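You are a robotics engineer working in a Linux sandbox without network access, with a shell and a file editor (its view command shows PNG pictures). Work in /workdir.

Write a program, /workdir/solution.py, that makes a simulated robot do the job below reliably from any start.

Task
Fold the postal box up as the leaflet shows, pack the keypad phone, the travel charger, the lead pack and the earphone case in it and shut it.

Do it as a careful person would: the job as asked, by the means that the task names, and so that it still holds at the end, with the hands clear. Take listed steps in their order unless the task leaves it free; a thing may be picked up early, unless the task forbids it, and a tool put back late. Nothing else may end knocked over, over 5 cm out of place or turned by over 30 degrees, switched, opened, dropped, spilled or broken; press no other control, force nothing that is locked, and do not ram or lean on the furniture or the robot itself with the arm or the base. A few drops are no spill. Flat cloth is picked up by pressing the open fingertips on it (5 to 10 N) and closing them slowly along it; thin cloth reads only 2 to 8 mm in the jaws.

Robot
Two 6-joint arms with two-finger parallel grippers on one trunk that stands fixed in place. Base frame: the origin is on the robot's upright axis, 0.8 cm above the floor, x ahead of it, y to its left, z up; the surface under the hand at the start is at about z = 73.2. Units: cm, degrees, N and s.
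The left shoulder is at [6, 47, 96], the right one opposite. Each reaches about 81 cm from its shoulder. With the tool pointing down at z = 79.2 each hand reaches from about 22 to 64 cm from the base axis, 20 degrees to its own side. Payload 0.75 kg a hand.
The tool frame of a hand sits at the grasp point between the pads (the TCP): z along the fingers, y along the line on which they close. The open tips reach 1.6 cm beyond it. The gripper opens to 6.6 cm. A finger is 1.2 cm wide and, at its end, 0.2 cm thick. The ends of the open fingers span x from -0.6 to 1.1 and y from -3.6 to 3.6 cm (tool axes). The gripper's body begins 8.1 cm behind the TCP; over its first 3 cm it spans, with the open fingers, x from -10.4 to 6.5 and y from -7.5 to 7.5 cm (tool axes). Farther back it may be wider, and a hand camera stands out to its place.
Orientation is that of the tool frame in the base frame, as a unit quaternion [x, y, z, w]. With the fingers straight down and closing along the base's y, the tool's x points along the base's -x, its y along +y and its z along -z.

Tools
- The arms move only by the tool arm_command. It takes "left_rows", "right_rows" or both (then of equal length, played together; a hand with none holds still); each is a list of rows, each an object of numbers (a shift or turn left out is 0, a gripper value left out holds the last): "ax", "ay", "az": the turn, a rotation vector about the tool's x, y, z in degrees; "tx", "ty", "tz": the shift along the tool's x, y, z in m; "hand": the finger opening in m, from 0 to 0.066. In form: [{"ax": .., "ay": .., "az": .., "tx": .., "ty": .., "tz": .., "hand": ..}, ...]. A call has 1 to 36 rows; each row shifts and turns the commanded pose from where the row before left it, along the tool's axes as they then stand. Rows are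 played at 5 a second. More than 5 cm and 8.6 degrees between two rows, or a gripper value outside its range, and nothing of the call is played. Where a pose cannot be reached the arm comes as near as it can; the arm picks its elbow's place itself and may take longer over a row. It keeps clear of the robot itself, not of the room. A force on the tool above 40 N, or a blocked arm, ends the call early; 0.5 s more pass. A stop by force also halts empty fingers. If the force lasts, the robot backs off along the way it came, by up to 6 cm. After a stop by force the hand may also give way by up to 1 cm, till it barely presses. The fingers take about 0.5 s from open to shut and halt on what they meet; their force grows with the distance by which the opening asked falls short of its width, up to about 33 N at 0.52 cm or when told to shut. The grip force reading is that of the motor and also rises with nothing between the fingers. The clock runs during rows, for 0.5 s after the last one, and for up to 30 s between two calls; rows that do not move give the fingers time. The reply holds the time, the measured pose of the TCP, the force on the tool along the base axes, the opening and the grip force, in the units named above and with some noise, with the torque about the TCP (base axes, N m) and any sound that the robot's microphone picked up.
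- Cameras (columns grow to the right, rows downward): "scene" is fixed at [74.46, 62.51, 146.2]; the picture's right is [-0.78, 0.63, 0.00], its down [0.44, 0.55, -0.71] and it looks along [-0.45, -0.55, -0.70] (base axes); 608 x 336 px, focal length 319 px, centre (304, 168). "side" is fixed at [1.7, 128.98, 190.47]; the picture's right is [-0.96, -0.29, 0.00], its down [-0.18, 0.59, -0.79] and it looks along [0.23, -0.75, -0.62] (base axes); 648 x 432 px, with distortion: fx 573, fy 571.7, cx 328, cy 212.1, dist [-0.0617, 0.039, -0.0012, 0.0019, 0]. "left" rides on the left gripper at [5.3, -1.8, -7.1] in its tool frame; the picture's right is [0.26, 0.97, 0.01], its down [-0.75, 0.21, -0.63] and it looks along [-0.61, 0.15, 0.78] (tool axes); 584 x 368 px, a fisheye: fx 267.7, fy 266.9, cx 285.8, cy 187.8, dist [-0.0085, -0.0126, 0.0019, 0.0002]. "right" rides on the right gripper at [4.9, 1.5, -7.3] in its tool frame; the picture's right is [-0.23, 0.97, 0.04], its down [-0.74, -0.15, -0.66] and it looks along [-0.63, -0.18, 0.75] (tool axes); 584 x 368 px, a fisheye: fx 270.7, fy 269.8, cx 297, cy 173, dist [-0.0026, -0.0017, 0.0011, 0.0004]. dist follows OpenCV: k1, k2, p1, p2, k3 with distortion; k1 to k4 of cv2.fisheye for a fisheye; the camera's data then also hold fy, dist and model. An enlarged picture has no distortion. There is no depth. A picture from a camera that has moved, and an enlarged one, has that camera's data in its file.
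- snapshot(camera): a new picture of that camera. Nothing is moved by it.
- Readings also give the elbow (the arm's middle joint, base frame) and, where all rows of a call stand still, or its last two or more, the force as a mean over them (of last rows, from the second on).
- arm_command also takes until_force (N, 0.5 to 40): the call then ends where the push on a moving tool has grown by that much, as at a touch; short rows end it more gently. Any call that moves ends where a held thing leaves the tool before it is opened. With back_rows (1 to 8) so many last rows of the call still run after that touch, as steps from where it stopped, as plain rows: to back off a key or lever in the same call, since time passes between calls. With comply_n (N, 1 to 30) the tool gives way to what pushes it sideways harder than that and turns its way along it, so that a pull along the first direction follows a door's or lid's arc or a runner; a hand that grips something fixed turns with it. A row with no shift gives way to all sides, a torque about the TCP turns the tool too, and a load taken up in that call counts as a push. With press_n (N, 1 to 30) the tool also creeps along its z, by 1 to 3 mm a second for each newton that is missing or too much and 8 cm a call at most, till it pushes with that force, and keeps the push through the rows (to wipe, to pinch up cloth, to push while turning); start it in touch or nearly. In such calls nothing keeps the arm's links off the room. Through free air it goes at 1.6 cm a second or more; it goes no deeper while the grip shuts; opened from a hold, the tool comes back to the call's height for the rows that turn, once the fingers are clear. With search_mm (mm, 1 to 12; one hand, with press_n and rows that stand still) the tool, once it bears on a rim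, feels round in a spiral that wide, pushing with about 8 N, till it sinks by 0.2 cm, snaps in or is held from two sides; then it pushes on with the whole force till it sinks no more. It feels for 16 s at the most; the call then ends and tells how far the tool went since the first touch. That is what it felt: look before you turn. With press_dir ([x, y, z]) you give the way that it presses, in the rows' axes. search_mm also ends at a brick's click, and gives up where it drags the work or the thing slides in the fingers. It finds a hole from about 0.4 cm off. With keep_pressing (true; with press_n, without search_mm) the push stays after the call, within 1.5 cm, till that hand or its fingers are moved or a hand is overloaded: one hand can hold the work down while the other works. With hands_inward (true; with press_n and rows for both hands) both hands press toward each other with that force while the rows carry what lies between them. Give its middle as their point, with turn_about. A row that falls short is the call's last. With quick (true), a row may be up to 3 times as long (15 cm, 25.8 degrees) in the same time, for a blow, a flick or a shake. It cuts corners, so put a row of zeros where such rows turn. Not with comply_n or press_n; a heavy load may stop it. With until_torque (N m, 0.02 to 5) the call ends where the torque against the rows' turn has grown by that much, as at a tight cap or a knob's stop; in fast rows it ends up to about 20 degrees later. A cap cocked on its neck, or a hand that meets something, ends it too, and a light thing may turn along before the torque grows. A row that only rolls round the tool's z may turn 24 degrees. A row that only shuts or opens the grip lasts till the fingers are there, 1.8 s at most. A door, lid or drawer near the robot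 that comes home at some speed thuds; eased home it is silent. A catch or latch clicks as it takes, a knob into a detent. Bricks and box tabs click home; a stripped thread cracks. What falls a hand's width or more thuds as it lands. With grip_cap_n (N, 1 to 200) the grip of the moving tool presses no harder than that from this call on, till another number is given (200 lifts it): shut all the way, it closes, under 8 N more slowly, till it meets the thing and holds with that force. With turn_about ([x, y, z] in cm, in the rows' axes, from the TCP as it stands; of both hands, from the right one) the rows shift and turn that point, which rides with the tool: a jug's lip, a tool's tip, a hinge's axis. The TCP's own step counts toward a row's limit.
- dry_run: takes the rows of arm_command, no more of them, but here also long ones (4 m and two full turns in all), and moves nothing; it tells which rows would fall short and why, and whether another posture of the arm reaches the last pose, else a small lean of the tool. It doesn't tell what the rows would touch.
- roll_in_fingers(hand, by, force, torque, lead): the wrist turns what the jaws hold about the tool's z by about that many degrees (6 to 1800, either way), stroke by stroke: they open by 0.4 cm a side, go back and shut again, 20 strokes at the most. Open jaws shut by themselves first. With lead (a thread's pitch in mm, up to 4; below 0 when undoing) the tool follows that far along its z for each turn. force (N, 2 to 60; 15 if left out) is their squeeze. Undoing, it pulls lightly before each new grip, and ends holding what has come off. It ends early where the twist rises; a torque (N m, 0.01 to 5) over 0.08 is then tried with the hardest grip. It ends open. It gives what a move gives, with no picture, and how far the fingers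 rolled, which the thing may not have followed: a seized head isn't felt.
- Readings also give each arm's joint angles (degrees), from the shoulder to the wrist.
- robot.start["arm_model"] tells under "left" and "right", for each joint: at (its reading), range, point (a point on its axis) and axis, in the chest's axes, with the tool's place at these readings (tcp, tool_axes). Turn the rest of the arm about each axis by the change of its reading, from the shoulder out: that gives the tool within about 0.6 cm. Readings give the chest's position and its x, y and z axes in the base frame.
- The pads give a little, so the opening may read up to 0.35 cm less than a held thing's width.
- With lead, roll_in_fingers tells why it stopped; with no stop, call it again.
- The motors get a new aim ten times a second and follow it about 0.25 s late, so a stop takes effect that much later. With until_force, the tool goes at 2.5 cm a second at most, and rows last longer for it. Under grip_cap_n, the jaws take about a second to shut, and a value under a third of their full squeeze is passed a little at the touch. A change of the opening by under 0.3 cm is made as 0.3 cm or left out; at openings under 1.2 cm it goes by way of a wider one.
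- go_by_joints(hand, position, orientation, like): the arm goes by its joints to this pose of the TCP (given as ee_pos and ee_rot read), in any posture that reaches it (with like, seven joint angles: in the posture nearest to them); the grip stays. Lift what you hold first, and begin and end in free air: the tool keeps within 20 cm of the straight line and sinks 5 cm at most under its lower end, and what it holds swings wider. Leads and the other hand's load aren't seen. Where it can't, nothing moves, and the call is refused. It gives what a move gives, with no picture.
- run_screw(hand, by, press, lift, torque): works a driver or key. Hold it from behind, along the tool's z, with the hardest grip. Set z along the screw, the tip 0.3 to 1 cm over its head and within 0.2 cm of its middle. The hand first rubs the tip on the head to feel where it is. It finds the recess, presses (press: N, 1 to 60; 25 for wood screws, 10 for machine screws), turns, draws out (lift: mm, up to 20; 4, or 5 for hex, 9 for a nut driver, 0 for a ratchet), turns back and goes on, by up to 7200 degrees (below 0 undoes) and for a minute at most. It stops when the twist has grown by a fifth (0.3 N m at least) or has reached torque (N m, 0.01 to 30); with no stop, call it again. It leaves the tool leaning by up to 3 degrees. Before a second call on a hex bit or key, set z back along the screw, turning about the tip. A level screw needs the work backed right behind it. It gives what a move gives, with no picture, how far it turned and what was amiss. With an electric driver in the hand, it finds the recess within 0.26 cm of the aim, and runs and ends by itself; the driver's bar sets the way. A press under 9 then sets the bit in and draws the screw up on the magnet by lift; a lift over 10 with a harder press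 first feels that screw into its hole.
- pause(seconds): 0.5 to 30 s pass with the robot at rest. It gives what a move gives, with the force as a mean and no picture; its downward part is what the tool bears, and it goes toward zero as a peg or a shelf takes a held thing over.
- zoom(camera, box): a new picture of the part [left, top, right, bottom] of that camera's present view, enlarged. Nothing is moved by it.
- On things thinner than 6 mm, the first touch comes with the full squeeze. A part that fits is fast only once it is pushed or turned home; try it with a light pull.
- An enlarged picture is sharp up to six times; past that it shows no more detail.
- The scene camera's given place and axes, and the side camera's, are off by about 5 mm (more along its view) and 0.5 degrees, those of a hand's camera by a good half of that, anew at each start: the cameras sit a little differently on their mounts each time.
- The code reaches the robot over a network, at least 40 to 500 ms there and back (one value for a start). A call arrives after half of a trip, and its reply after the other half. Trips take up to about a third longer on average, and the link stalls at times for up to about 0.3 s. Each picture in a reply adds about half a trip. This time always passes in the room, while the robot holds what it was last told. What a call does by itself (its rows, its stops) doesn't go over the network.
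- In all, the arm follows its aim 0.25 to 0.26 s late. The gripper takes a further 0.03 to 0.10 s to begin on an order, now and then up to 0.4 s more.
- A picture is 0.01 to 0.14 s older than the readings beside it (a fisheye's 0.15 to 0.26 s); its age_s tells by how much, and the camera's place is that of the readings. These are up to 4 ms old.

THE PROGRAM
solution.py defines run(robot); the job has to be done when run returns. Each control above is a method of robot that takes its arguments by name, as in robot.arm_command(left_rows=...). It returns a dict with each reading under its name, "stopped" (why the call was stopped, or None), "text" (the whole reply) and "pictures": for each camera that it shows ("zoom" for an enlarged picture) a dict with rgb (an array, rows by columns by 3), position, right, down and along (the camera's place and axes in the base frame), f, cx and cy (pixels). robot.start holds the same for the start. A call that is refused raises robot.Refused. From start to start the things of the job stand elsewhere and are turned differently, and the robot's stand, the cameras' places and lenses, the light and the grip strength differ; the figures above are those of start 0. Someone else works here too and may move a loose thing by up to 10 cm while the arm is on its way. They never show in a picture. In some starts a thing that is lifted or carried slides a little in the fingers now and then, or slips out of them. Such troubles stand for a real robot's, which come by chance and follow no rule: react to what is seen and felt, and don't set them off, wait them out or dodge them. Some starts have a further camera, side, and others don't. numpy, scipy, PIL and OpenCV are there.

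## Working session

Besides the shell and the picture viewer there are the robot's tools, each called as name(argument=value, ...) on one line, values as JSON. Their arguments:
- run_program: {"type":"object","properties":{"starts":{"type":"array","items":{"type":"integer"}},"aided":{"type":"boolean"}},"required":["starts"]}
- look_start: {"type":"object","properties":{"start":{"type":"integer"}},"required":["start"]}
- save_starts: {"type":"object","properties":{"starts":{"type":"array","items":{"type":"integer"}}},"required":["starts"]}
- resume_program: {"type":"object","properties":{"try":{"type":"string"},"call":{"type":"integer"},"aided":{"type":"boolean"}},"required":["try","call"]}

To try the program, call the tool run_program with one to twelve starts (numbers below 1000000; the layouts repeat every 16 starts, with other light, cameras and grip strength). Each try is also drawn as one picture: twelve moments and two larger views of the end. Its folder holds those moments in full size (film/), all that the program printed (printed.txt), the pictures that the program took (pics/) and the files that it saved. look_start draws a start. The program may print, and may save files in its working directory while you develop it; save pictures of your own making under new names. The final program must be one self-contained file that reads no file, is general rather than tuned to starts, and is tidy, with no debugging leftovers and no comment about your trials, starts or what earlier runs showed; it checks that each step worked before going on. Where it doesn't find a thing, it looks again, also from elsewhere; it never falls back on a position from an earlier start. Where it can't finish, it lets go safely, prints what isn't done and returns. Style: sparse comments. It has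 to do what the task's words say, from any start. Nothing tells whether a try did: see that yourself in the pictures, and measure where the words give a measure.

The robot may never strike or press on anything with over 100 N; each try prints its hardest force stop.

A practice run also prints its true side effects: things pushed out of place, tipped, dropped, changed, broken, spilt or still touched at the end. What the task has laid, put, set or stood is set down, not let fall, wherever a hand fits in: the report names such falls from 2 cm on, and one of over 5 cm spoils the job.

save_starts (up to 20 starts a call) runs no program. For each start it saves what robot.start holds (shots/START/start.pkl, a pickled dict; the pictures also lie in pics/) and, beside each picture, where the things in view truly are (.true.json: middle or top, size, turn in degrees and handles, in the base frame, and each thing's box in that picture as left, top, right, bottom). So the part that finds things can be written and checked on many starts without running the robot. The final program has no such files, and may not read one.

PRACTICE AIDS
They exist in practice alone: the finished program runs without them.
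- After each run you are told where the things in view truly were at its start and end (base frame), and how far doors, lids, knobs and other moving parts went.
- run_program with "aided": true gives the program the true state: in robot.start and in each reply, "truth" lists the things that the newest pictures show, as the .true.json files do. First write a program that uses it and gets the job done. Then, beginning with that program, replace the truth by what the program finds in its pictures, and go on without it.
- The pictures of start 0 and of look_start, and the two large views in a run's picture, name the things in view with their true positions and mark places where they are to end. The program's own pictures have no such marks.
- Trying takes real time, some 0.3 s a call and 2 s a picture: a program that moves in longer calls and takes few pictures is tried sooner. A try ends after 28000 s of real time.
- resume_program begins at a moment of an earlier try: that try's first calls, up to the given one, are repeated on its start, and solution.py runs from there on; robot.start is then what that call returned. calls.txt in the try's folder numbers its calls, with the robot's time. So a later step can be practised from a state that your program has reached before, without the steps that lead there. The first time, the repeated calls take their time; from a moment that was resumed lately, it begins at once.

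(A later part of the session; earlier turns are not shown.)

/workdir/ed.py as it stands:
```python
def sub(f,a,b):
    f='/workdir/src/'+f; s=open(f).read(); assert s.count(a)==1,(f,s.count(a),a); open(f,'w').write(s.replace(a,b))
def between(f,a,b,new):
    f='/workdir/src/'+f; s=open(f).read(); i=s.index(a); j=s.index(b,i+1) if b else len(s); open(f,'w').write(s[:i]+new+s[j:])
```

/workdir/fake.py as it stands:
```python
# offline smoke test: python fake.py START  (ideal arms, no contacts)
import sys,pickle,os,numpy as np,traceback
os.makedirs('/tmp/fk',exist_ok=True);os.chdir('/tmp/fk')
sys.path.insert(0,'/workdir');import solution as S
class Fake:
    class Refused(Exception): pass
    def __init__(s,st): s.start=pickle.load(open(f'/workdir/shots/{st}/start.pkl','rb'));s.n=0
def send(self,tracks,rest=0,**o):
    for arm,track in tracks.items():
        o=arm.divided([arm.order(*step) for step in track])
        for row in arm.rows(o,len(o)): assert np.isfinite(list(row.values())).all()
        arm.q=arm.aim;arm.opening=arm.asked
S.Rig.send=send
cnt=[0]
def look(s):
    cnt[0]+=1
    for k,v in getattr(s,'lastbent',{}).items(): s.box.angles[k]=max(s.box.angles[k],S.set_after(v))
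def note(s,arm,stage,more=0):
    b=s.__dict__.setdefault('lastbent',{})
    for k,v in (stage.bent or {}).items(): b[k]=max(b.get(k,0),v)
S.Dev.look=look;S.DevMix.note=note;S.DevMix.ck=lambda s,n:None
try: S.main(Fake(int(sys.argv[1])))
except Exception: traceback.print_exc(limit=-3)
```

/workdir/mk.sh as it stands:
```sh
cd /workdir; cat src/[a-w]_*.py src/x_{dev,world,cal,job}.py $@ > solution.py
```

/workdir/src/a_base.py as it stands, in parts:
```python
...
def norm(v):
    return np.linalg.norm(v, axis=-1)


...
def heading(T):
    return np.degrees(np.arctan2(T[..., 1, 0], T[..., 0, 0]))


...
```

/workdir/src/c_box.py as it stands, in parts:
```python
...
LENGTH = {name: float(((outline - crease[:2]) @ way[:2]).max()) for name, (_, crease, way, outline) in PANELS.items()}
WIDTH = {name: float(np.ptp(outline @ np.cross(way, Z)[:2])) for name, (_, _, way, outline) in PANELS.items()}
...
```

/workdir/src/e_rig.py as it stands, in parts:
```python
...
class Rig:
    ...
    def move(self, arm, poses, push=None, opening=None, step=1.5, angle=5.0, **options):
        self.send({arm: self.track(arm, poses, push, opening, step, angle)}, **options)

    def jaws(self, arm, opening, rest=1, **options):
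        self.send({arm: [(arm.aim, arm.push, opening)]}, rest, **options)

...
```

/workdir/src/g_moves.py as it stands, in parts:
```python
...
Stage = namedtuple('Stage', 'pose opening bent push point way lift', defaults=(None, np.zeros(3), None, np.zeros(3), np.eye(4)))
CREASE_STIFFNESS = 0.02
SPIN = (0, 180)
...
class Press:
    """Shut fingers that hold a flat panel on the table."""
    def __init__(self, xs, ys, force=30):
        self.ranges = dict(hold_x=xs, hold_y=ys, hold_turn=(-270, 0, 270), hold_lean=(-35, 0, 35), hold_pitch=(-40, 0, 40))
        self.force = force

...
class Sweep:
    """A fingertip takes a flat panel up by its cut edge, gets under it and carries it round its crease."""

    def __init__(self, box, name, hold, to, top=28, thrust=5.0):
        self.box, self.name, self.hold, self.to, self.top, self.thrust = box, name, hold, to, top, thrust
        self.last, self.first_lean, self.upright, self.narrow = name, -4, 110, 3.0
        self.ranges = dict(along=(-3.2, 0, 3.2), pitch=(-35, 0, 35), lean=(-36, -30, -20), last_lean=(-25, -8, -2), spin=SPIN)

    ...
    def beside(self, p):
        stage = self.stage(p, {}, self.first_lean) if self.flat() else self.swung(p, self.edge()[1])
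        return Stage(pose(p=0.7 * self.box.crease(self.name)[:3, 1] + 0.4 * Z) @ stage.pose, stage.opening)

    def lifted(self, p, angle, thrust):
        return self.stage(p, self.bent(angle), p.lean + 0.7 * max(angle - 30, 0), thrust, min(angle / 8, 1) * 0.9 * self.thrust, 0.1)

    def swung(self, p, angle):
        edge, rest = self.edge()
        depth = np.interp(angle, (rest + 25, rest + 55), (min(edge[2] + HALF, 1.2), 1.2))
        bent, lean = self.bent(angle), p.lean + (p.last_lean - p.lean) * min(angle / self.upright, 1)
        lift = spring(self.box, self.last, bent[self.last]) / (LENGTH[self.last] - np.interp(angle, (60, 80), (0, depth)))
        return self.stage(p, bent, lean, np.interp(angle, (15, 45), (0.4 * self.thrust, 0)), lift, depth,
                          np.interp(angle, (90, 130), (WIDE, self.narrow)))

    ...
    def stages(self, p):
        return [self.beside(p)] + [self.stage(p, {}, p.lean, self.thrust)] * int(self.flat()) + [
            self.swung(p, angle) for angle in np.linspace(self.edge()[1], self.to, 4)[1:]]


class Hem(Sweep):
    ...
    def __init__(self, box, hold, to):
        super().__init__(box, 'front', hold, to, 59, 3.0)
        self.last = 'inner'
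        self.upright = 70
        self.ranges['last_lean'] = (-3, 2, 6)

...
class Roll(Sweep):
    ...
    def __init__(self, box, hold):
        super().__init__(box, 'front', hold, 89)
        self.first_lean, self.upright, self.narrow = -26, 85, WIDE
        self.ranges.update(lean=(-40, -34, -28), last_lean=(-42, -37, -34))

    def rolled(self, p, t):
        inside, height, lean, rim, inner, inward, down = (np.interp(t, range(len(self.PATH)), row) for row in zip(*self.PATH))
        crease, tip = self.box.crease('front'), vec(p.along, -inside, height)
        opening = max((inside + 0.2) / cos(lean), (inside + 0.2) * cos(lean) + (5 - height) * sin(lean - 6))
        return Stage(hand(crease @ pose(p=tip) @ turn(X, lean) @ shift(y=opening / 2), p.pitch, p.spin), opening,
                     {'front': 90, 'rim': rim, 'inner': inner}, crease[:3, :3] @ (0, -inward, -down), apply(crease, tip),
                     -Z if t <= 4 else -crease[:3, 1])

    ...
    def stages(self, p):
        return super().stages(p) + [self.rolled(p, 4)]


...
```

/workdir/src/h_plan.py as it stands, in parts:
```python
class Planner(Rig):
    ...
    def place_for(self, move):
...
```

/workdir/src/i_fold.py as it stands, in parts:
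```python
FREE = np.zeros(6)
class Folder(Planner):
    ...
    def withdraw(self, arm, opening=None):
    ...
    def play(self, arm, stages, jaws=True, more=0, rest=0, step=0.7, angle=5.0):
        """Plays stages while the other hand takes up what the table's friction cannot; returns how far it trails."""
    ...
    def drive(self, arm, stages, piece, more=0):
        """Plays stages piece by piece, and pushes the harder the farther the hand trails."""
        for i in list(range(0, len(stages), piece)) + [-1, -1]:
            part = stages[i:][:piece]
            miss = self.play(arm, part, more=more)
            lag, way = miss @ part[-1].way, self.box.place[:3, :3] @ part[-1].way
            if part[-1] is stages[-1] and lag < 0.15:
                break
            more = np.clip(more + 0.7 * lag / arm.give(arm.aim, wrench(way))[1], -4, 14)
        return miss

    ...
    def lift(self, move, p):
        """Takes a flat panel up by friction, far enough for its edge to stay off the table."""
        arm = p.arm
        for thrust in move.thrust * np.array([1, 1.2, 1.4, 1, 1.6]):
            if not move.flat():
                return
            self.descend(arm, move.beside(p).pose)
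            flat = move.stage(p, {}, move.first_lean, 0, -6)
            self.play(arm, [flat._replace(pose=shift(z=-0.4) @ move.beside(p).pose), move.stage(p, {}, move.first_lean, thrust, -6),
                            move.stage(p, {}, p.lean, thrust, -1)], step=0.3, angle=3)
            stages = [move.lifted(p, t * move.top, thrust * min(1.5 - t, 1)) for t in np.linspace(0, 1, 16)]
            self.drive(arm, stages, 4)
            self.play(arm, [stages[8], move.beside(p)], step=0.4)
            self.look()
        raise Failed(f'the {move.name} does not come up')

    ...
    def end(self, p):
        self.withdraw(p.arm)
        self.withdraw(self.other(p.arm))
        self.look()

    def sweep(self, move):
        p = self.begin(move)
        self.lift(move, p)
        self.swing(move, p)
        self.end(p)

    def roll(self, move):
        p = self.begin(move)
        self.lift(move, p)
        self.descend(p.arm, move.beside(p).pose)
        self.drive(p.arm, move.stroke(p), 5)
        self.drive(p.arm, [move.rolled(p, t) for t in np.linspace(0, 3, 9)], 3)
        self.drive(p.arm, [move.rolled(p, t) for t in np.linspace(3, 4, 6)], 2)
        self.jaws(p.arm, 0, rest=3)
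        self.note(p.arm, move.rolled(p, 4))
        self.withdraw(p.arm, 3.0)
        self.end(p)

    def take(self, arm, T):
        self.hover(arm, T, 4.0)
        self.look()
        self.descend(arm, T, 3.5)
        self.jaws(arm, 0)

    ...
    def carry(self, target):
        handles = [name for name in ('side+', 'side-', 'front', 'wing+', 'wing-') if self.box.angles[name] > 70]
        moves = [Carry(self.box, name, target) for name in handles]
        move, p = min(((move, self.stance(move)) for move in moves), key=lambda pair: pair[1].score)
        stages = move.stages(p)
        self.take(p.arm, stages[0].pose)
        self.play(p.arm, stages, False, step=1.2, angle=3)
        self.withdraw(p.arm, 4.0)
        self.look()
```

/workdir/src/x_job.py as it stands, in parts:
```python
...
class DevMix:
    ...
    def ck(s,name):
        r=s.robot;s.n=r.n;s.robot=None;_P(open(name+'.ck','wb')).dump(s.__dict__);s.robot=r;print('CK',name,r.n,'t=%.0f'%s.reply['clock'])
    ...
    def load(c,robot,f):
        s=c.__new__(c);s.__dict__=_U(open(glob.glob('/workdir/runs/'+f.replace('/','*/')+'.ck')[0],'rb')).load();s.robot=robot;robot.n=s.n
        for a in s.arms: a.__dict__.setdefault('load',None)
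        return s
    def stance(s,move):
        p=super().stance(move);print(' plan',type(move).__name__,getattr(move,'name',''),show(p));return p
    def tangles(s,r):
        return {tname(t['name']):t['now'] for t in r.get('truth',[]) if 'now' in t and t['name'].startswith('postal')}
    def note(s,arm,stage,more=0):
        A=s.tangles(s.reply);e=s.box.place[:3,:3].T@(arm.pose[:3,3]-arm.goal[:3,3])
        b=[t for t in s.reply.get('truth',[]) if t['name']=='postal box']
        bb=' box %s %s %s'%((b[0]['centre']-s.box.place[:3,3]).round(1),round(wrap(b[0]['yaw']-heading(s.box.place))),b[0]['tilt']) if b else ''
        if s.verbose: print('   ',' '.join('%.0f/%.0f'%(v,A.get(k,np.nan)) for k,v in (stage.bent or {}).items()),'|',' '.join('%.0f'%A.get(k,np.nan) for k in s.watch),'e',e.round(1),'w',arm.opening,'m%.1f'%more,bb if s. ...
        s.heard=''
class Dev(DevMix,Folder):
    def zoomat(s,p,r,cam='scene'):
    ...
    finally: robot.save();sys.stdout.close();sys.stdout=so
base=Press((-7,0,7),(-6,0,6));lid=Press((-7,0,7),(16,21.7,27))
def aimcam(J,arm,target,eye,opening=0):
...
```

View /tmp/b.png

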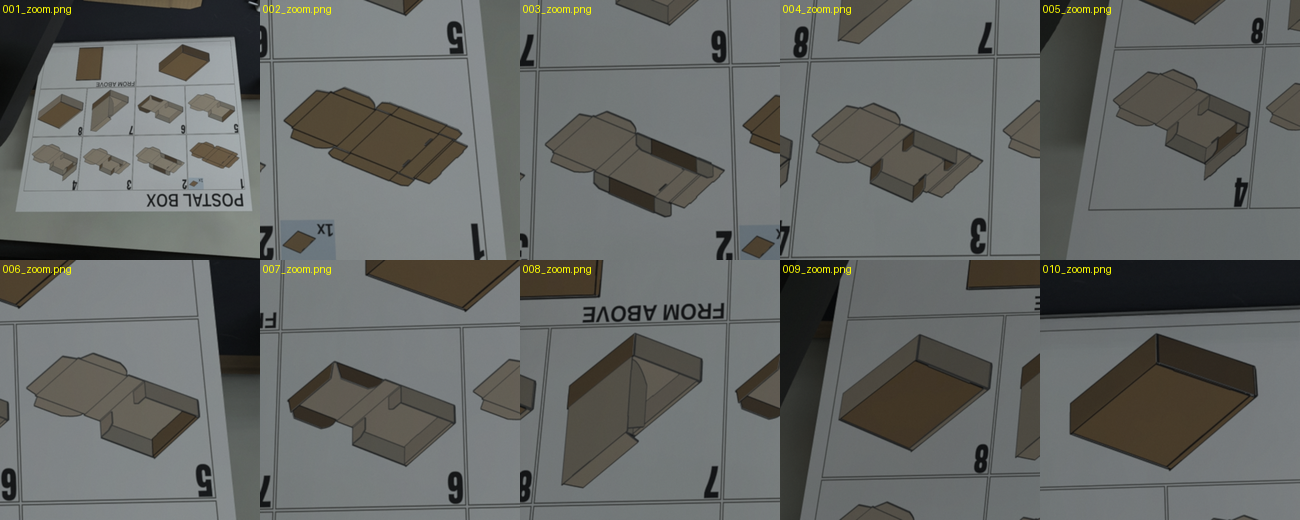

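```bash
cd /workdir; python - <<'E'
from ed import *
between('i_fold.py',"        self.drive(p.arm, [move.rolled(p, t) for t in np.linspace(0, 3, 9)], 3)","    def take(",'''        self.drive(p.arm, [move.rolled(p, t) for t in np.linspace(0, 4, 12)], 3)
        self.heard = ''
        for _ in range(4):
            self.play(p.arm, [move.rolled(p, t) for t in np.linspace(4, 5, 6)])
            self.jaws(p.arm, 0, rest=4)
            self.send({p.arm: [(p.arm.aim, FREE, p.arm.opening + wider) for wider in np.repeat((0.35, 0.7, 1.05), 3)]})
            if self.heard:
                break
        self.withdraw(p.arm, 3.8)
        self.end(p)

''')
sub('x_job.py',"        s.heard=''\n","")
sub('x_job.py',"lid=Press((-7,0,7),(16,21.7,27))","lid=Press((-7,0,7),(16,21.7,27));lid2=Press((-7,0,7),(17.5,20,24))")
E
cat > /tmp/m.py <<'E'
def main(robot):
    J=Dev.load(robot,'057/b');J.watch=('lid','back');J.focus=((0,18,0),22);J.verbose=1;J.heard=''
    J.sweep(Sweep(J.box,'wing+',lid,176));J.ck('a')
    J.sweep(Sweep(J.box,'wing-',lid,176));J.ck('b')
    J.sweep(Sweep(J.box,'flap',lid2,130));J.ck('c')
E
bash mk.sh /tmp/m.py; python fake.py 6
```

```text
 plan Sweep wing+ along=-3.2 pitch=-35.0 lean=-27.2 last_lean=-10.5 spin=180.0 hx=7.0 hy=16.1 hturn=-61.4 hlean=16.5 hpitch=40.0 fault=4.1 score=4.8 right
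 plan Carry  along=0.0 pitch=-0.0 spin=180.0 fault=0.0 score=0.0 left
 plan Carry  along=1.4 pitch=-28.5 spin=0.0 fault=1.1 score=1.2 left
 plan Carry  along=0.0 pitch=-0.0 spin=180.0 fault=0.0 score=0.0 left
 plan Sweep wing+ along=3.2 pitch=-35.0 lean=-20.0 last_lean=-3.0 spin=180.0 hx=7.0 hy=16.0 hturn=-44.6 hlean=33.9 hpitch=34.1 fault=3.7 score=4.7 right
 plan Sweep wing- along=0.4 pitch=31.8 lean=-20.0 last_lean=-23.8 spin=0.0 hx=6.3 hy=16.0 hturn=127.0 hlean=-33.8 hpitch=-36.9 fault=9.4 score=10.4 right
 plan Carry  along=-0.0 pitch=-0.0 spin=180.0 fault=0.0 score=0.0 left
 plan Carry  along=0.4 pitch=-14.1 spin=0.0 fault=8.1 score=8.1 left
 plan Carry  along=-0.0 pitch=0.0 spin=0.0 fault=0.0 score=0.0 left
 plan Carry  along=-0.0 pitch=-0.0 spin=0.0 fault=0.0 score=0.0 right
 plan Sweep wing- along=-3.2 pitch=32.9 lean=-23.5 last_lean=-8.5 spin=0.0 hx=5.0 hy=16.0 hturn=-133.0 hlean=-35.0 hpitch=35.5 fault=11.1 score=11.8 right
 plan Sweep flap along=-0.7 pitch=5.7 lean=-23.8 last_lean=-24.1 spin=180.0 hx=2.2 hy=17.5 hturn=138.1 hlean=-35.0 hpitch=-40.0 fault=4.6 score=5.3 right
 plan Carry  along=0.0 pitch=-0.0 spin=180.0 fault=0.0 score=0.0 left
 plan Carry  along=-0.6 pitch=-16.5 spin=180.0 fault=0.0 score=0.0 left
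 plan Carry  along=-0.0 pitch=-0.0 spin=180.0 fault=0.0 score=0.0 left
 plan Carry  along=0.0 pitch=0.0 spin=0.0 fault=0.0 score=0.0 right
 plan Carry  along=0.1 pitch=5.9 spin=0.0 fault=0.0 score=0.0 right
 plan Sweep flap along=-3.2 pitch=13.8 lean=-31.4 last_lean=-9.2 spin=180.0 hx=7.0 hy=17.8 hturn=-31.6 hlean=35.0 hpitch=34.8 fault=4.4 score=4.9 right
```

```bash
cd /workdir; python - <<'E'
from ed import *
sub('i_fold.py',"        self.withdraw(p.arm, 4.0)\n","        self.box.place = target\n        self.withdraw(p.arm, 4.0)\n")
sub('x_job.py',"    def tangles(","    def place_for(s,move):\n        T,p=super().place_for(move);print(' place',T[:2,3].round(1),heading(T).round(),'fault %.1f'%p.fault);return T,p\n    def tangles(")
sub('x_job.py',"p=super().stance(move);print(","p=super().stance(move);isinstance(move,Carry) or print(")
E
bash mk.sh /tmp/m.py; python fake.py 6
```

```text
 plan Sweep wing+ along=-3.2 pitch=-35.0 lean=-27.2 last_lean=-10.5 spin=180.0 hx=7.0 hy=16.1 hturn=-61.4 hlean=16.5 hpitch=40.0 fault=4.1 score=4.8 right
 place [47.1 13. ] 172.0 fault 0.0
 plan Sweep wing+ along=1.9 pitch=12.6 lean=-29.8 last_lean=-9.9 spin=180.0 hx=-3.5 hy=24.3 hturn=97.1 hlean=-5.3 hpitch=10.6 fault=0.0 score=0.2 left
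 plan Sweep wing- along=3.0 pitch=35.0 lean=-20.0 last_lean=-21.8 spin=0.0 hx=3.2 hy=19.9 hturn=89.2 hlean=5.6 hpitch=-20.0 fault=0.1 score=0.8 right
 plan Sweep flap along=-1.4 pitch=-24.7 lean=-29.7 last_lean=-7.6 spin=180.0 hx=3.6 hy=19.2 hturn=-11.5 hlean=15.4 hpitch=9.8 fault=0.0 score=0.2 right
```

resume_program(try="057_start6", call=344, aided=true)

```text
start 6: the program ran to its end; ended at 865 s after 168 calls; force stops 0; side effects: post box lid is still touched; picture: runs/058_start6/film.png
truly, at the start (base frame, cm): postal box middle [42.6, 4.8, 75.0], turned -170.0 degrees; keypad phone middle [28.9, 32.0, 75.7], turned 128.0 degrees; postal box inside top [42.6, 4.6, 75.1], turned -170.0 degrees; travel charger middle [50.0, 32.9, 75.8], turned 174.0 degrees; lead pack middle [46.4, -41.3, 75.8], turned -123.0 degrees; earphone case middle [38.7, -36.0, 75.8], turned -59.0 degrees; postal box right front ear middle [27.2, 13.6, 75.0], turned to -0.0 degrees (shut 90.0, open 0.0); postal box right lid wing middle [33.9, -19.1, 75.0], turned to 0.0 degrees (shut 90.0, open 0.0); postal box right side middle [29.1, 2.5, 75.0], turned to 0.0 degrees (shut 90.0, open 0.0); postal box right back ear middle [31.0, -8.4, 75.0], turned to 0.0 degrees (shut 90.0, open 0.0); postal box front wall middle [40.7, 15.7, 75.0], turned to -0.0 degrees (shut 90.0, open 0.0); postal box wall top middle [40.2, 18.5, 75.0], turned to -0.0 degrees (shut 90.0, open 0.0); postal box lid middle [46.2, -16.6, 75.0], turned to 0.0 degrees (shut 90.0, open 0.0); postal box inner wall middle [39.7, 21.2, 75.0], turned to -0.0 degrees (shut 90.0, open 0.0); postal box back wall middle [44.4, -6.2, 75.0], turned to -0.0 degrees (shut 90.0, open 0.0);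 postal box lid flap middle [48.0, -26.6, 75.0], turned to 0.0 degrees (shut 90.0, open 0.0)
truly, at the end (base frame, cm): postal box middle [45.5, 14.1, 75.0], turned 175.0 degrees; keypad phone middle [28.9, 32.0, 75.7], turned 128.0 degrees; postal box inside top [45.5, 13.9, 75.1], turned 175.0 degrees; travel charger middle [50.0, 32.9, 75.8], turned 174.0 degrees; lead pack middle [46.4, -41.3, 75.8], turned -123.0 degrees; earphone case middle [34.9, -39.3, 75.8], turned -60.0 degrees; postal box lid flap middle [42.8, -17.7, 75.0], turned to 1.6 degrees (shut 90.0, open 0.0); postal box lid middle [43.7, -7.6, 75.0], turned to 0.0 degrees (shut 90.0, open 0.0); postal box back wall middle [44.6, 3.0, 75.0], turned to -0.0 degrees (shut 90.0, open 0.0); postal box right lid wing middle [32.1, -6.9, 76.7], turned to 63.4 degrees (shut 90.0, open 0.0); postal box right back ear middle [36.5, 6.2, 77.4], turned to 84.6 degrees (shut 90.0, open 0.0); postal box left lid wing middle [54.0, -8.8, 76.9], turned to 99.1 degrees (shut 90.0, open 0.0); postal box left back ear middle [53.2, 4.8, 77.4], turned to 83.8 degrees (shut 90.0, open 0.0); postal box right side middle [34.4, 15.0, 77.4], turned to 91.4 degrees (shut 90.0, open 0.0); postal box left side middle [56.6, 13.1, 77.4], turned to 89.9 degrees (shut 90.0, open 0.0); postal box inner wall middle [46.2, 22.0, 77.5], turned to 94.9 degrees (shut 90.0, open 0.0)
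truly, parts that move: postal box right front ear turns from 90 (shut) to 0 (open) degrees: -0 at the start, -0 to 97.7 on the way, 89.6 at the end; postal box right lid wing turns from 90 (shut) to 0 (open) degrees: 0 at the start, 0 to 129 on the way, 63.4 at the end; postal box right side turns from 90 (shut) to 0 (open) degrees: 0 at the start, 0 to 91.4 on the way, 91.4 at the end; postal box right back ear turns from 90 (shut) to 0 (open) degrees: 0 at the start, 0 to 84.7 on the way, 84.6 at the end; postal box front wall turns from 90 (shut) to 0 (open) degrees: -0 at the start, -0 to 90.8 on the way, 89.5 at the end; postal box wall top turns from 90 (shut) to 0 (open) degrees: -0 at the start, -0 to 98.2 on the way, 84.1 at the end; postal box lid turns from 90 (shut) to 0 (open) degrees: 0 at the start, 0 to 0.1 on the way, 0 at the end; postal box inner wall turns from 90 (shut) to 0 (open) degrees: -0 at the start, -0 to 107.4 on the way, 94.9 at the end
Traceback (most recent call last):
  File "solution.py", line 969, in sweep
    self.lift(move, p)
    ~~~~~~~~~^^^^^^^^^
  File "solution.py", line 941, in lift
    raise Failed(f'the {move.name} does not come up')
<run_path>.Failed: the flap does not come up
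```

```bash
cd /workdir; cut -c1-150 runs/058*/dev.txt
```

```text
 plan Sweep wing+ along=-3.2 pitch=-35.0 lean=-27.2 last_lean=-10.5 spin=180.0 hx=7.0 hy=16.1 hturn=-61.4 hlean=16.5 hpitch=40.0 fault=4.1 score=4.8 r
 place [47.1 13. ] 172.0 fault 0.0
  look [  39.3   -2.9 -167. ] side+=91 back ear+=85 back ear-=84 front ear+=90 rim=84 inner=95 front=89
     | 0 -0 e [0.4 0.1 0.3] w 0.18 m0.0  
  look [ 46.6  12.8 171.9] side+=91 front ear+=90 back ear+=85 rim=84 inner=95 front=90
 plan Sweep wing+ along=1.5 pitch=16.6 lean=-31.1 last_lean=-7.9 spin=180.0 hx=-3.8 hy=23.8 hturn=91.4 hlean=-9.2 hpitch=11.8 fault=0.0 score=0.1 left
  look [ 46.6  12.8 171.9] back ear+=85 back ear-=84 side+=91 side-=90 front ear+=90
     | 0 -0 e [-0.2 -0.3 -0.1] w 6.6 m0.0  
    6/2 | 0 -0 e [-0.1 -0.3 -0.2] w 6.6 m0.0  
    13/6 | 0 -0 e [-0.1 -0.2 -0.4] w 6.6 m0.5  
    21/14 | 0 -0 e [ 0.  -0.2 -0.4] w 6.6 m1.5  
    28/3 | 0 -0 e [-3.7 -1.8  1.2] w 6.58 m2.3  
     | 0 -0 e [-0.   0.1  0.2] w 6.58 m0.0  
  look [ 46.7  12.8 171.9] wing+=3 back ear+=85 back ear-=84 side+=91 side-=90 front ear+=90
     | 0 -0 e [-0.3 -0.6 -0.2] w 6.6 m0.0  
    6/7 | 0 -0 e [-0.3 -0.5 -0.2] w 6.6 m0.0  
    13/14 | 0 -0 e [-0.3 -0.4 -0.2] w 6.6 m0.6  
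    21/21 | 0 -0 e [-0.3 -0.4 -0.3] w 6.6 m1.1  
    28/42 | 0 -0 e [-0.9 -0.4  0.4] w 6.6 m1.5  
     | 0 -0 e [-0.   0.1  0.3] w 6.58 m0.0  
  look [ 46.7  12.8 172. ] wing+=24 back ear+=85 back ear-=84 side+=91 side-=90 front ear+=90
    34/32 | 0 -0 e [ 0.3 -0.   0.1] w 6.6 m0.0  
    53/51 | 0 -0 e [0.3 0.  0.1] w 6.6 m0.1  
    73/81 | 0 -0 e [-0.3  0.   0.5] w 6.6 m0.2  
    93/109 | 0 -0 e [-1.1 -0.4  0.5] w 6.6 m-0.2  
    112/129 | 0 -0 e [-1.5 -0.7  0.4] w 4.64 m-1.2  
    132/65 | 0 -0 e [-2.  -1.5 -0.1] w 2.98 m-2.4  
    151/65 | 0 -0 e [-1.1 -1.1 -0.2] w 2.98 m-4.0  
    171/65 | 0 -0 e [-0.6 -0.8 -0.4] w 2.98 m-4.0  
    176/65 | 0 -0 e [-0.6 -0.7 -0.3] w 2.98 m-4.0  
    82/64 | 0 -0 e [ 0.1  0.  -0.2] w 6.54 m0.0  
  look [ 46.7  12.8 171.9] wing+=64 back ear+=85 back ear-=84 side+=91 side-=90 front ear+=90
CK a 400 t=688
 plan Sweep wing- along=2.8 pitch=35.0 lean=-20.0 last_lean=-9.2 spin=0.0 hx=5.3 hy=19.8 hturn=142.7 hlean=3.4 hpitch=-19.3 fault=0.0 score=0.6 right
  look [ 46.6  12.9 171.9] wing+=63 back ear+=85 back ear-=84 side+=91 side-=90 front ear+=90
     | 0 -0 e [-0.   0.4  0. ] w 6.6 m0.0  
    6/5 | 0 -0 e [0.  0.  0.1] w 6.6 m0.0  
    13/13 | 0 -0 e [ 0.  -0.   0.2] w 6.6 m-0.2  
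    21/1 | 0 -0 e [ 0.2 -0.2  0.2] w 6.58 m-0.5  
    28/1 | 0 -0 e [ 2.4 -2.2 -0.1] w 6.58 m-0.8  
     | 0 -0 e [ 0.5 -0.5 -0.3] w 6.58 m0.0  
  look [ 46.3  13.1 172.4] wing+=63 back ear+=85 back ear-=84 side+=91 side-=90 front ear+=90
     | 0 -0 e [0.  0.3 0.2] w 6.6 m0.0  
    6/10 | 0 -0 e [-0.   0.1  0.4] w 6.6 m0.0  
    13/19 | 0 -0 e [0.1 0.  0.5] w 6.6 m-0.6  
    21/22 | 0 -0 e [-0.   0.1  0.1] w 6.6 m-1.3  
    28/27 | 0 -0 e [-0.   0.1 -0. ] w 6.6 m-1.4  
     | 0 -0 e [ 0.1 -0.4  0.3] w 6.58 m0.0  
  look [ 46.2  13.3 172.8] wing-=11 wing+=63 back ear+=85 back ear-=84 side+=91 side-=90 front ear+=90
    21/17 | 0 -0 e [-0.1 -0.  -0.2] w 6.6 m0.0  
    40/32 | 0 -0 e [-0.3  0.2 -0.4] w 6.6 m0.4  
    60/55 | 0 -0 e [-0.3  0.2  0.1] w 6.6 m1.1  
    79/83 | 0 -0 e [ 0.3 -0.1  0.2] w 6.6 m1.3  
    98/116 | 0 -0 e [ 1.  -0.3 -0. ] w 5.92 m0.9  
    118/136 | 0 -0 e [ 1.3 -0.6 -0. ] w 4.17 m-0.4  
    137/148 | 0 -0 e [ 1.2 -0.6 -0. ] w 2.92 m-2.1  
    157/161 | 0 -0 e [ 0.9 -0.6 -0. ] w 2.88 m-3.4  
    176/172 | 0 -0 e [ 0.8 -0.6  0.2] w 3.01 m-4.0  
    176/172 | 0 -0 e [ 0.8 -0.6  0.2] w 3.01 m-3.6  
    176/172 | 0 -0 e [ 0.8 -0.6  0.2] w 3.0 m-3.1  
    82/99 | 0 -0 e [ 0.  -0.1 -0. ] w 6.56 m0.0  
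  look [ 46.3  13.  172. ] wing+=63 wing-=99 back ear+=85 back ear-=84 side+=91 side-=90 front ear+=90
CK b 450 t=763
 plan Sweep flap along=-0.9 pitch=-3.2 lean=-29.9 last_lean=-9.8 spin=180.0 hx=2.6 hy=18.7 hturn=-93.2 hlean=-9.6 hpitch=28.3 fault=0.0 score=0.1 righ
  look [ 46.3  13.1 171.9] wing+=63 back ear+=85 wing-=99 back ear-=84 side+=91 side-=90 inner=95
     | 0 -0 e [ 0.1 -0.1 -0. ] w 6.6 m0.0  
    6/4 | 0 -0 e [ 0.  -0.1 -0.1] w 6.6 m0.0  
    13/11 | 0 -0 e [-0.2 -0.1 -0.1] w 6.6 m0.4  
    21/0 | 0 -0 e [ 1.3 -2.7  1.1] w 6.56 m0.6  
    28/0 | 0 -0 e [ 0.8 -1.1  0.2] w 6.56 m-4.0  
     | 0 -0 e [-0.3  0.1  0.2] w 6.56 m0.0  
  look [ 46.1  13.4 172.7] wing+=63 back ear+=85 wing-=99 back ear-=84 side+=91 side-=90 inner=95
     | 0 -0 e [ 0.2 -0.1 -0. ] w 6.6 m0.0  
    6/2 | 0 -0 e [ 0.  -0.  -0.2] w 6.6 m0.0  
    13/9 | 0 -0 e [-0.2 -0.  -0.2] w 6.61 m0.7  
    21/0 | 0 -0 e [ 1.7 -3.3  1.2] w 6.56 m1.3  
    28/0 | 0 -0 e [ 1.  -1.5  0.2] w 6.56 m-4.0  
     | 0 -0 e [ 0.  -0.1  0.2] w 6.56 m0.0  
  look [ 45.9  13.7 173.5] wing+=63 back ear+=85 wing-=99 back ear-=84 side+=91 side-=90 inner=95
     | 0 -0 e [ 0.3 -0.1 -0. ] w 6.6 m0.0  
    6/2 | 0 -0 e [ 0.2  0.  -0.2] w 6.61 m0.0  
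    13/13 | 0 -0 e [-0.  -0.1  0.1] w 6.61 m0.8  
    21/0 | 0 -0 e [ 1.8 -3.2  1.2] w 6.56 m0.6  
    28/0 | 0 -0 e [ 1.1 -1.4  0.2] w 6.56 m-4.0  
     | 0 -0 e [0.  0.  0.2] w 6.56 m0.0  
  look [ 45.7  13.8 174.2] wing+=63 back ear+=85 wing-=99 back ear-=84 side+=91 side-=90 inner=95
     | 0 -0 e [ 0.1 -0.  -0. ] w 6.6 m0.0  
    6/3 | 0 -0 e [ 0.   0.  -0.2] w 6.6 m0.0  
    13/12 | 0 -0 e [-0.1  0.1 -0.1] w 6.6 m0.6  
    21/0 | 0 -0 e [ 1.3 -2.8  1.1] w 6.56 m0.9  
    28/0 | 0 -0 e [ 0.6 -1.1  0.3] w 6.56 m-3.8  
     | 0 -0 e [-0.2  0.2  0.2] w 6.56 m0.0  
  look [ 45.7  13.9 174.4] wing+=63 back ear+=85 wing-=99 back ear-=84 side+=91 side-=90 inner=95
     | 0 -0 e [ 0.2 -0.  -0. ] w 6.61 m0.0  
    6/3 | 0 -0 e [ 0.  -0.  -0.2] w 6.61 m0.0  
    13/14 | 0 -0 e [-0.1 -0.   0.1] w 6.61 m0.6  
    21/2 | 0 -0 e [ 2.  -3.7  1.4] w 6.56 m0.3  
    28/2 | 0 -0 e [ 1.2 -1.7  0.4] w 6.56 m-4.0  
     | 0 -0 e [ 0.1 -0.1  0.2] w 6.56 m0.0  
  look [ 45.5  14.1 175.2] flap=2 wing+=63 back ear+=85 wing-=99 back ear-=84 side+=91 side-=90 inner=95
```

```bash
cd /workdir; ls -la old; for d in runs/0{07,08,09,10,11,12,13,14,15,16,17,18,19,20,21,22,23,24,25,26}*; do echo $d $(ls $d | tr '\n' ' ') $(wc -l < $d/calls.txt); done | cut -c1-120
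```

```text
total 136
drwxr-xr-x 3 agent agent 4096 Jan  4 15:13 .
drwxr-xr-x 8 agent agent 4096 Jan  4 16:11 ..
-rw-r--r-- 1 agent agent 3160 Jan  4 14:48 cal.py
-rw-r--r-- 1 agent agent 2226 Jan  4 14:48 cal2.py
-rw-r--r-- 1 agent agent 1918 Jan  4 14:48 cal3.py
-rw-r--r-- 1 agent agent  763 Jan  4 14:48 cal4.py
-rw-r--r-- 1 agent agent  909 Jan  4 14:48 cal5.py
-rw-r--r-- 1 agent agent 3859 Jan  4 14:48 calv.py
-rw-r--r-- 1 agent agent 2126 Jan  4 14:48 e1.py
-rw-r--r-- 1 agent agent  423 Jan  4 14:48 e10.py
-rw-r--r-- 1 agent agent 1291 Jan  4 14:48 e11.py
-rw-r--r-- 1 agent agent  911 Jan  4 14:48 e12.py
-rw-r--r-- 1 agent agent 1810 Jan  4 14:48 e13.py
-rw-r--r-- 1 agent agent 1769 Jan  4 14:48 e2.py
-rw-r--r-- 1 agent agent 1860 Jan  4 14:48 e3.py
-rw-r--r-- 1 agent agent 1302 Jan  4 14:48 e4.py
-rw-r--r-- 1 agent agent  984 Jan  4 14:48 e5.py
-rw-r--r-- 1 agent agent 1303 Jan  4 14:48 e6.py
-rw-r--r-- 1 agent agent 1313 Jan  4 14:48 e7.py
-rw-r--r-- 1 agent agent  867 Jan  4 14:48 e8.py
-rw-r--r-- 1 agent agent  887 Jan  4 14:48 e9.py
-rw-r--r-- 1 agent agent 7935 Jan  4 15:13 g_moves_lever.py
-rw-r--r-- 1 agent agent 5850 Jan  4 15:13 i_fold_lever.py
-rw-r--r-- 1 agent agent  958 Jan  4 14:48 kp.py
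-rw-r--r-- 1 agent agent 2727 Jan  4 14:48 lib1.py
-rw-r--r-- 1 agent agent 1153 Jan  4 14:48 ortho.py
-rw-r--r-- 1 agent agent  968 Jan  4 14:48 r.py
drwxr-xr-x 2 agent agent 4096 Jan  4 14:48 src1
-rw-r--r-- 1 agent agent  615 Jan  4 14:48 t.py
-rw-r--r-- 1 agent agent 1751 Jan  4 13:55 x_m.py
-rw-r--r-- 1 agent agent 4528 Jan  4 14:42 x_m2.py
runs/007_start12 calls.txt film film.png log.pkl pics printed.txt solution.py 46
runs/008_start12 calls.txt film film.png log.pkl pics printed.txt solution.py 43
runs/009_start12 calls.txt film film.png log.pkl pics printed.txt solution.py 36
runs/010_start12 calls.txt film film.png log.pkl pics printed.txt solution.py 34
runs/011_start12 calls.txt film film.png log.pkl pics printed.txt solution.py 32
runs/012_start12 calls.txt film film.png log.pkl pics printed.txt solution.py 41
runs/013_start12 a.ck b.ck calls.txt film film.png log.pkl pics printed.txt solution.py 19
runs/014_start12 a.ck b.ck calls.txt film film.png log.pkl pics printed.txt solution.py 20
runs/015_start12 a.ck b.ck calls.txt film film.png log.pkl pics printed.txt solution.py 20
runs/016_start12 b.ck calls.txt film film.png log.pkl pics printed.txt solution.py 17
runs/017_start12 b.ck calls.txt film film.png log.pkl pics printed.txt solution.py 13
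runs/018_start12 a.ck b.ck calls.txt film film.png log.pkl pics printed.txt solution.py 27
runs/019_start12 b.ck c.ck calls.txt film film.png log.pkl pics printed.txt solution.py 45
runs/020_start12 calls.txt d.ck film film.png log.pkl pics printed.txt solution.py 62
runs/021_start12 calls.txt e.ck film film.png log.pkl pics printed.txt solution.py 96
runs/022_start12 a.ck b.ck calls.txt film film.png log.pkl pics printed.txt solution.py 140
runs/023_start12 a.ck b.ck c.ck calls.txt d.ck film film.png log.pkl pics printed.txt solution.py 180
runs/024_start12 c.ck calls.txt d.ck film film.png log.pkl printed.txt solution.py 205
runs/025_start12 calls.txt film film.png log.pkl pics printed.txt solution.py 98
runs/026_start12 a.ck b.ck c.ck calls.txt film film.png log.pkl pics printed.txt solution.py 59
```

```bash
cd /workdir; grep -n '"""\|^class ' old/g_moves_lever.py old/i_fold_lever.py; sed -n '/^class Lever/,/^class [A-K]/p' old/g_moves_lever.py | head -60; sed -n '/def lever/,/def [a-k]/p' old/i_fold_lever.py; cat runs/023*/printed.txt | cut -c1-140 | head -50
```

```text
old/g_moves_lever.py:10:    """The tool with its fingertips about a frame's origin, closing along its y and tilted about that line."""
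old/g_moves_lever.py:27:    """The tool with a panel's edge between its jaws."""
old/g_moves_lever.py:32:class Press:
old/g_moves_lever.py:33:    """Shut fingers that hold a flat panel on the table."""
old/g_moves_lever.py:44:class Sweep:
old/g_moves_lever.py:45:    """One finger of the open hand carries a panel round its crease."""
old/g_moves_lever.py:67:class Flip:
old/g_moves_lever.py:68:    """A pinch that pins the card just inside an ear's crease and rolls the ear's edge off the table."""
old/g_moves_lever.py:84:class Lever:
old/g_moves_lever.py:85:    """One hand holds the card down on one side of a crease; the other turns the rest about it by a raised panel."""
old/g_moves_lever.py:105:class Raise:
old/g_moves_lever.py:106:    """An ear is swept up and then serves as the handle that lifts its side wall off the table."""
old/g_moves_lever.py:117:class Tuck:
old/g_moves_lever.py:118:    """A finger from above leads an ear round the end of its standing wall, and the jaws press it to that wall."""
old/g_moves_lever.py:139:class Roll:
old/g_moves_lever.py:140:    """The fingers raise the front wall and turn the inner wall over it, one on either side."""
old/g_moves_lever.py:168:class Carry:
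old/g_moves_lever.py:169:    """The box slides to a new place, held by a standing panel."""
old/i_fold_lever.py:6:class Folder(Planner):
old/i_fold_lever.py:7:    """Carries out the moves on the box."""
class Lever:
    """One hand holds the card down on one side of a crease; the other turns the rest about it by a raised panel."""

    def __init__(self, box, name, to, fixed, handle, hold, raised=None):
        self.box, self.name, self.to, self.fixed, self.handle, self.hold = box, name, to, fixed, handle, hold
        self.raised = raised or {}
        span = max(WIDTH[handle] / 2 - 3.5, 0.3)
        self.ranges = dict(along=(-span, 0, span), pitch=(-45, 0, 45), spin=SPIN)

    def stage(self, p, angle):
        bent = {**self.raised, self.name: angle}
        lift = inv(self.box.panels(bent)[self.fixed])
        T = lift @ on_panel(self.box, self.handle, bent, p)
        crease = lift @ self.box.crease(self.name, bent)
        way = np.cross(crease[:3, 0], T[..., :3, 3] - crease[:3, 3]) * (-1 if self.fixed == self.name else 1)
        return Stage(T, 2.5, bent, spring(self.box, self.name, angle) * way / (way ** 2).sum(-1, keepdims=True), lift)

    def stages(self, p):
        return [self.stage(p, angle) for angle in np.linspace(self.box.angles[self.name], self.to, 3)]


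class Raise:
    """An ear is swept up and then serves as the handle that lifts its side wall off the table."""

    def __init__(self, box, ear, hold):
        self.sweep = Sweep(box, ear, 66, hold)
        self.lever = Lever(box, PANELS[ear][0], 45, 'base', ear, hold, {ear: 66})
        self.hold, self.ranges = hold, self.sweep.ranges

    def stages(self, p):
        return self.sweep.stages(p)[::3] + self.lever.stages(p)


class Tuck:
    """A finger from above leads an ear round the end of its standing wall, and the jaws press it to that wall."""

    PATH = [(4.4, 3.4), (1.4, 3.9), (-0.9, 2.4), (-1.3, -0.4), (-0.4, -3.0), (-0.1, -3.6)]
    ranges = dict(pitch=(-35, 0, 35), spin=SPIN)
    release = 5.0

    def __init__(self, box, name, hold):
        self.box, self.name, self.hold = box, name, hold

    def stages(self, p):
        wall, _, way, outline = PANELS[self.name]
        out = np.sign(outline[0, 0])
        corner = apply(self.box.panels()[wall], (out * (SIDE_X + 3.6), way[1] * EAR_Y, 0))
        stages = []
        for (beside, beyond), angle in zip(self.PATH, (0, 35, 75, 115, 150, 178)):
            frame = pose(p=corner + (out * beside, way[1] * beyond, 0))
            push = -vec(out * cos(angle), way[1] * sin(angle), 0) * spring(self.box, self.name, angle) / 3.5
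            stages.append(Stage(hand(frame, p.pitch, p.spin) @ shift(z=1.1), 5.0, {self.name: angle}, push * (angle < 170)))
        return stages


class Roll:
    """The fingers raise the front wall and turn the inner wall over it, one on either side."""

    ranges = dict(along=(-3, 0, 3), pitch=(-25, 0, 25), spin=SPIN)
    release = 3.0
    def lever(self, name, to, fixed, handle, hold):
        move = Lever(self.box, name, to, fixed, handle, hold)
        p = self.prepare(move)
        holder = self.press(move, p)
        self.take(p.arm, move.stage(p, self.box.angles[name]).pose)
        self.turn_by(move, p)
        self.withdraw(holder)
        self.look()

    def turn_by(self, move, p):
        rest = set_after(move.to) if move.fixed != move.name else 5
        self.play(p.arm, [move.stage(p, angle) for angle in np.linspace(self.box.angles[move.name], move.to, 12)], False, step=1.2)
        self.box.angles[move.name] = set_after(move.to)
        if move.fixed == move.name:
            self.play(p.arm, [move.stage(p, angle) for angle in np.linspace(move.to, set_after(move.to), 5)], False, step=1.5)
            self.withdraw(self.other(p.arm))
            self.play(p.arm, [move.stage(p, angle) for angle in np.linspace(set_after(move.to), 0, 4)], False, step=1.2)
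        else:
            self.play(p.arm, [move.stage(p, angle) for angle in np.linspace(move.to, rest, 5)], False, step=1.5)
        self.withdraw(p.arm, 4.0)

    def raise_side(self, ear, hold):
        move = Raise(self.box, ear, hold)
        p = self.prepare(move)
        holder = self.press(move, p)
        self.swing(move.sweep, p)
        self.play(p.arm, [move.lever.stage(p, 0)._replace(opening=WIDE)])
        self.jaws(p.arm, 0)
        self.turn_by(move.lever, p)
        self.withdraw(holder)
        self.look()

    def stroke(self, move):
        p = self.prepare(move)
        holder = self.press(move, p)
        self.hover(p.arm, move.stages(p)[0].pose, move.stages(p)[0].opening)
        self.look()
        stages = move.stages(p)
        self.descend(p.arm, stages[0].pose)
        for stage in stages[1:]:
            self.play(p.arm, [stage])
        self.jaws(p.arm, 0, rest=2)
        self.note(p.arm, stages[-1])
        self.withdraw(p.arm, move.release)
        self.withdraw(holder)
        self.look()

    def carry(self, target):
joint right [ 44.  11. 128.  16.  10.  19.]
!! None ["right hand out of reach, approached as far as the arm can: row 4 (row 4: the arm can't take that pose from this posture; short by 
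joint left [57. 51. 54. 16. 92. 56.]
0.2 32.6 front ear+=94 side+=1 |[41.9, -5.8, 73.6] 179.0 0
CK a 151
10 [ 0.20349705 -0.10959119  0.03607765] Flat 0.6 tau [  0.32  29.38 -44.07  -0.28   5.58   0.62] F[-9.3  8.5  1.9] front ear+=92 side+=10 l
20 [0.41081516 0.10538818 0.2136928 ] Flat 0.3 tau [ 1.500e-01  4.964e+01 -7.626e+01 -2.000e-02  8.520e+00  1.250e+00] F[-10.    3.6   1.8] 
35 [0.08856008 0.59468032 0.52584152] Flat 0.4 tau [  0.19  30.51 -38.97  -0.16   6.8    1.1 ] F[  9.  -23.2  -2. ] front ear+=86 back=-2 li
!! None ['left hand out of reach, approached as far as the arm can: row 1 (row 1: joint 2 at its end (1 is at the shoulder); short by 0.8 cm
50 [-1.00128243 -1.84639574 -1.05484743] Flat -2.8 tau [-1.36 23.48  5.7   0.55  9.19 -0.08] F[ 13.2 -26.9  -4.2] front ear+=86 back=-2 lid=
!! None ['left hand out of reach, approached as far as the arm can: row 1 (row 1: joint 2 at its end (1 is at the shoulder); short by 2.6 cm
front ear+=76 back=-1 lid=1 side+=8 |[40.3, -3.2, 73.6] 179.0 0
CK b 159
joint left [ 61.  39.  75.  16.  63. -35.]
!! None ["left hand out of reach, approached as far as the arm can: row 3 (row 3: the arm would meet the robot's body; short by 0.8 cm and 1
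(30, array([ 4.7,  0.4, -2.8]), 'Flat -7.3 tau [-3.89 10.54  3.11  1.04  4.17 -1.73] F[ 0.6 -2.1  0. ]') piv [-2.66  1.32] edge [3.94 1.04] 
(45, array([ 2.4, -0.8, -2.8]), 'Flat -7.7 tau [-4.12  8.02 -3.61  1.05  4.3  -1.66] F[-0.9  0.7 -4.9]') piv [-3.22  2.21] edge [3.38 1.94] 
(60, array([ 0.5, -1.6, -7.1]), 'Flat -7.4 tau [-4.   15.27 -2.84  0.98  4.33 -1.68] F[-4.6  7.1  2.4]') piv [-4.5   3.32] edge [2.1  2.97] 
(75, array([ 0.5, -1.6, -7.1]), 'Flat -7.5 tau [-4.09 17.23 -6.53  0.94  4.7  -1.64] F[-6.8 10.   1.7]') piv [-5.44  3.6 ] edge [1.16 3.26] 
(90, array([ -1.1,  -2. , -10.4]), 'Flat -6.6 tau [-3.65 17.86 -5.5   0.88  4.36 -1.48] F[-4.7  8.7  1.9]') piv [-6.67  3.68] edge [-0.07  3
(100, array([-0.5, -2. , -9.7]), 'Flat -7.1 tau [-3.96 18.01 -6.42  0.79  4.64 -1.47] F[-1.7  2.6  1. ]') piv [-7.15  3.72] edge [-0.55  3.4
CK c 178
set piv [-1.82  1.95] edge [4.79 1.8 ] 6.61 0.0 side+=7 front ear+=96 |[40.3, -3.3, 73.6] 179.0 0
CK d 180
```

```bash
cd /workdir; python - <<'E'
from ed import *
sub('g_moves.py',"CREASE_STIFFNESS = 0.02","CREASE_STIFFNESS = 0.012")
sub('g_moves.py',"""top=28, thrust=5.0):
        self.box, self.name, self.hold, self.to, self.top, self.thrust = box, name, hold, to, top, thrust
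""","""top=28, thrust=None):
        self.box, self.name, self.hold, self.to, self.top = box, name, hold, to, top
        self.thrust = thrust or 2.2 * WIDTH[name] / LENGTH[name]
""")
sub('g_moves.py',"min(angle / 8, 1) * 0.9 * self.thrust","min(angle / 12, 1) * 0.55 * self.thrust")
sub('g_moves.py',"(0.4 * self.thrust, 0)","(0.25 * self.thrust, 0)")
sub('g_moves.py',"hold, to, 59, 3.0)","hold, to, 59, 4.0)")
sub('g_moves.py',"super().__init__(box, 'front', hold, 89)","super().__init__(box, 'front', hold, 89, thrust=7.0)")
sub('i_fold.py',"np.array([1, 1.2, 1.4, 1, 1.6])","np.array([1, 1.2, 1.4, 1.2, 1.6])")
sub('i_fold.py',"thrust * min(1.5 - t, 1))","thrust * min(2.5 - 2 * t, 1))")
sub('i_fold.py',"""            self.drive(arm, stages, 4)
            self.play(arm, [stages[8], move.beside(p)], step=0.4)
""","""            self.drive(arm, stages, 6)
            self.play(arm, [move.lifted(p, 0.7 * move.top, 0.3 * thrust), move.beside(p)], step=0.4)
""")
sub('i_fold.py',"            if part[-1] is stages[-1] and lag < 0.15:\n","            if part[-1] is stages[-1] and lag < 0.15 or norm(miss) > 2.5 and lag < 0:\n")
E
cat > /tmp/m.py <<'E'
def main(robot):
    J=Dev.load(robot,'058/b');J.watch=()
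    J.sweep(Sweep(J.box,'flap',lid2,140));J.ck('a')
    J.sweep(Sweep(J.box,'wing+',lid,168));J.ck('b')
E
bash mk.sh /tmp/m.py; python fake.py 6
```

```text
 plan Sweep flap along=-1.5 pitch=0.0 lean=-30.3 last_lean=-7.3 spin=180.0 hx=6.0 hy=19.3 hturn=4.3 hlean=10.2 hpitch=18.0 fault=0.0 score=0.2 right
 plan Sweep wing+ along=1.0 pitch=14.0 lean=-28.9 last_lean=-11.0 spin=0.0 hx=-4.1 hy=23.4 hturn=3.7 hlean=-9.1 hpitch=-13.3 fault=0.0 score=0.1 left
```

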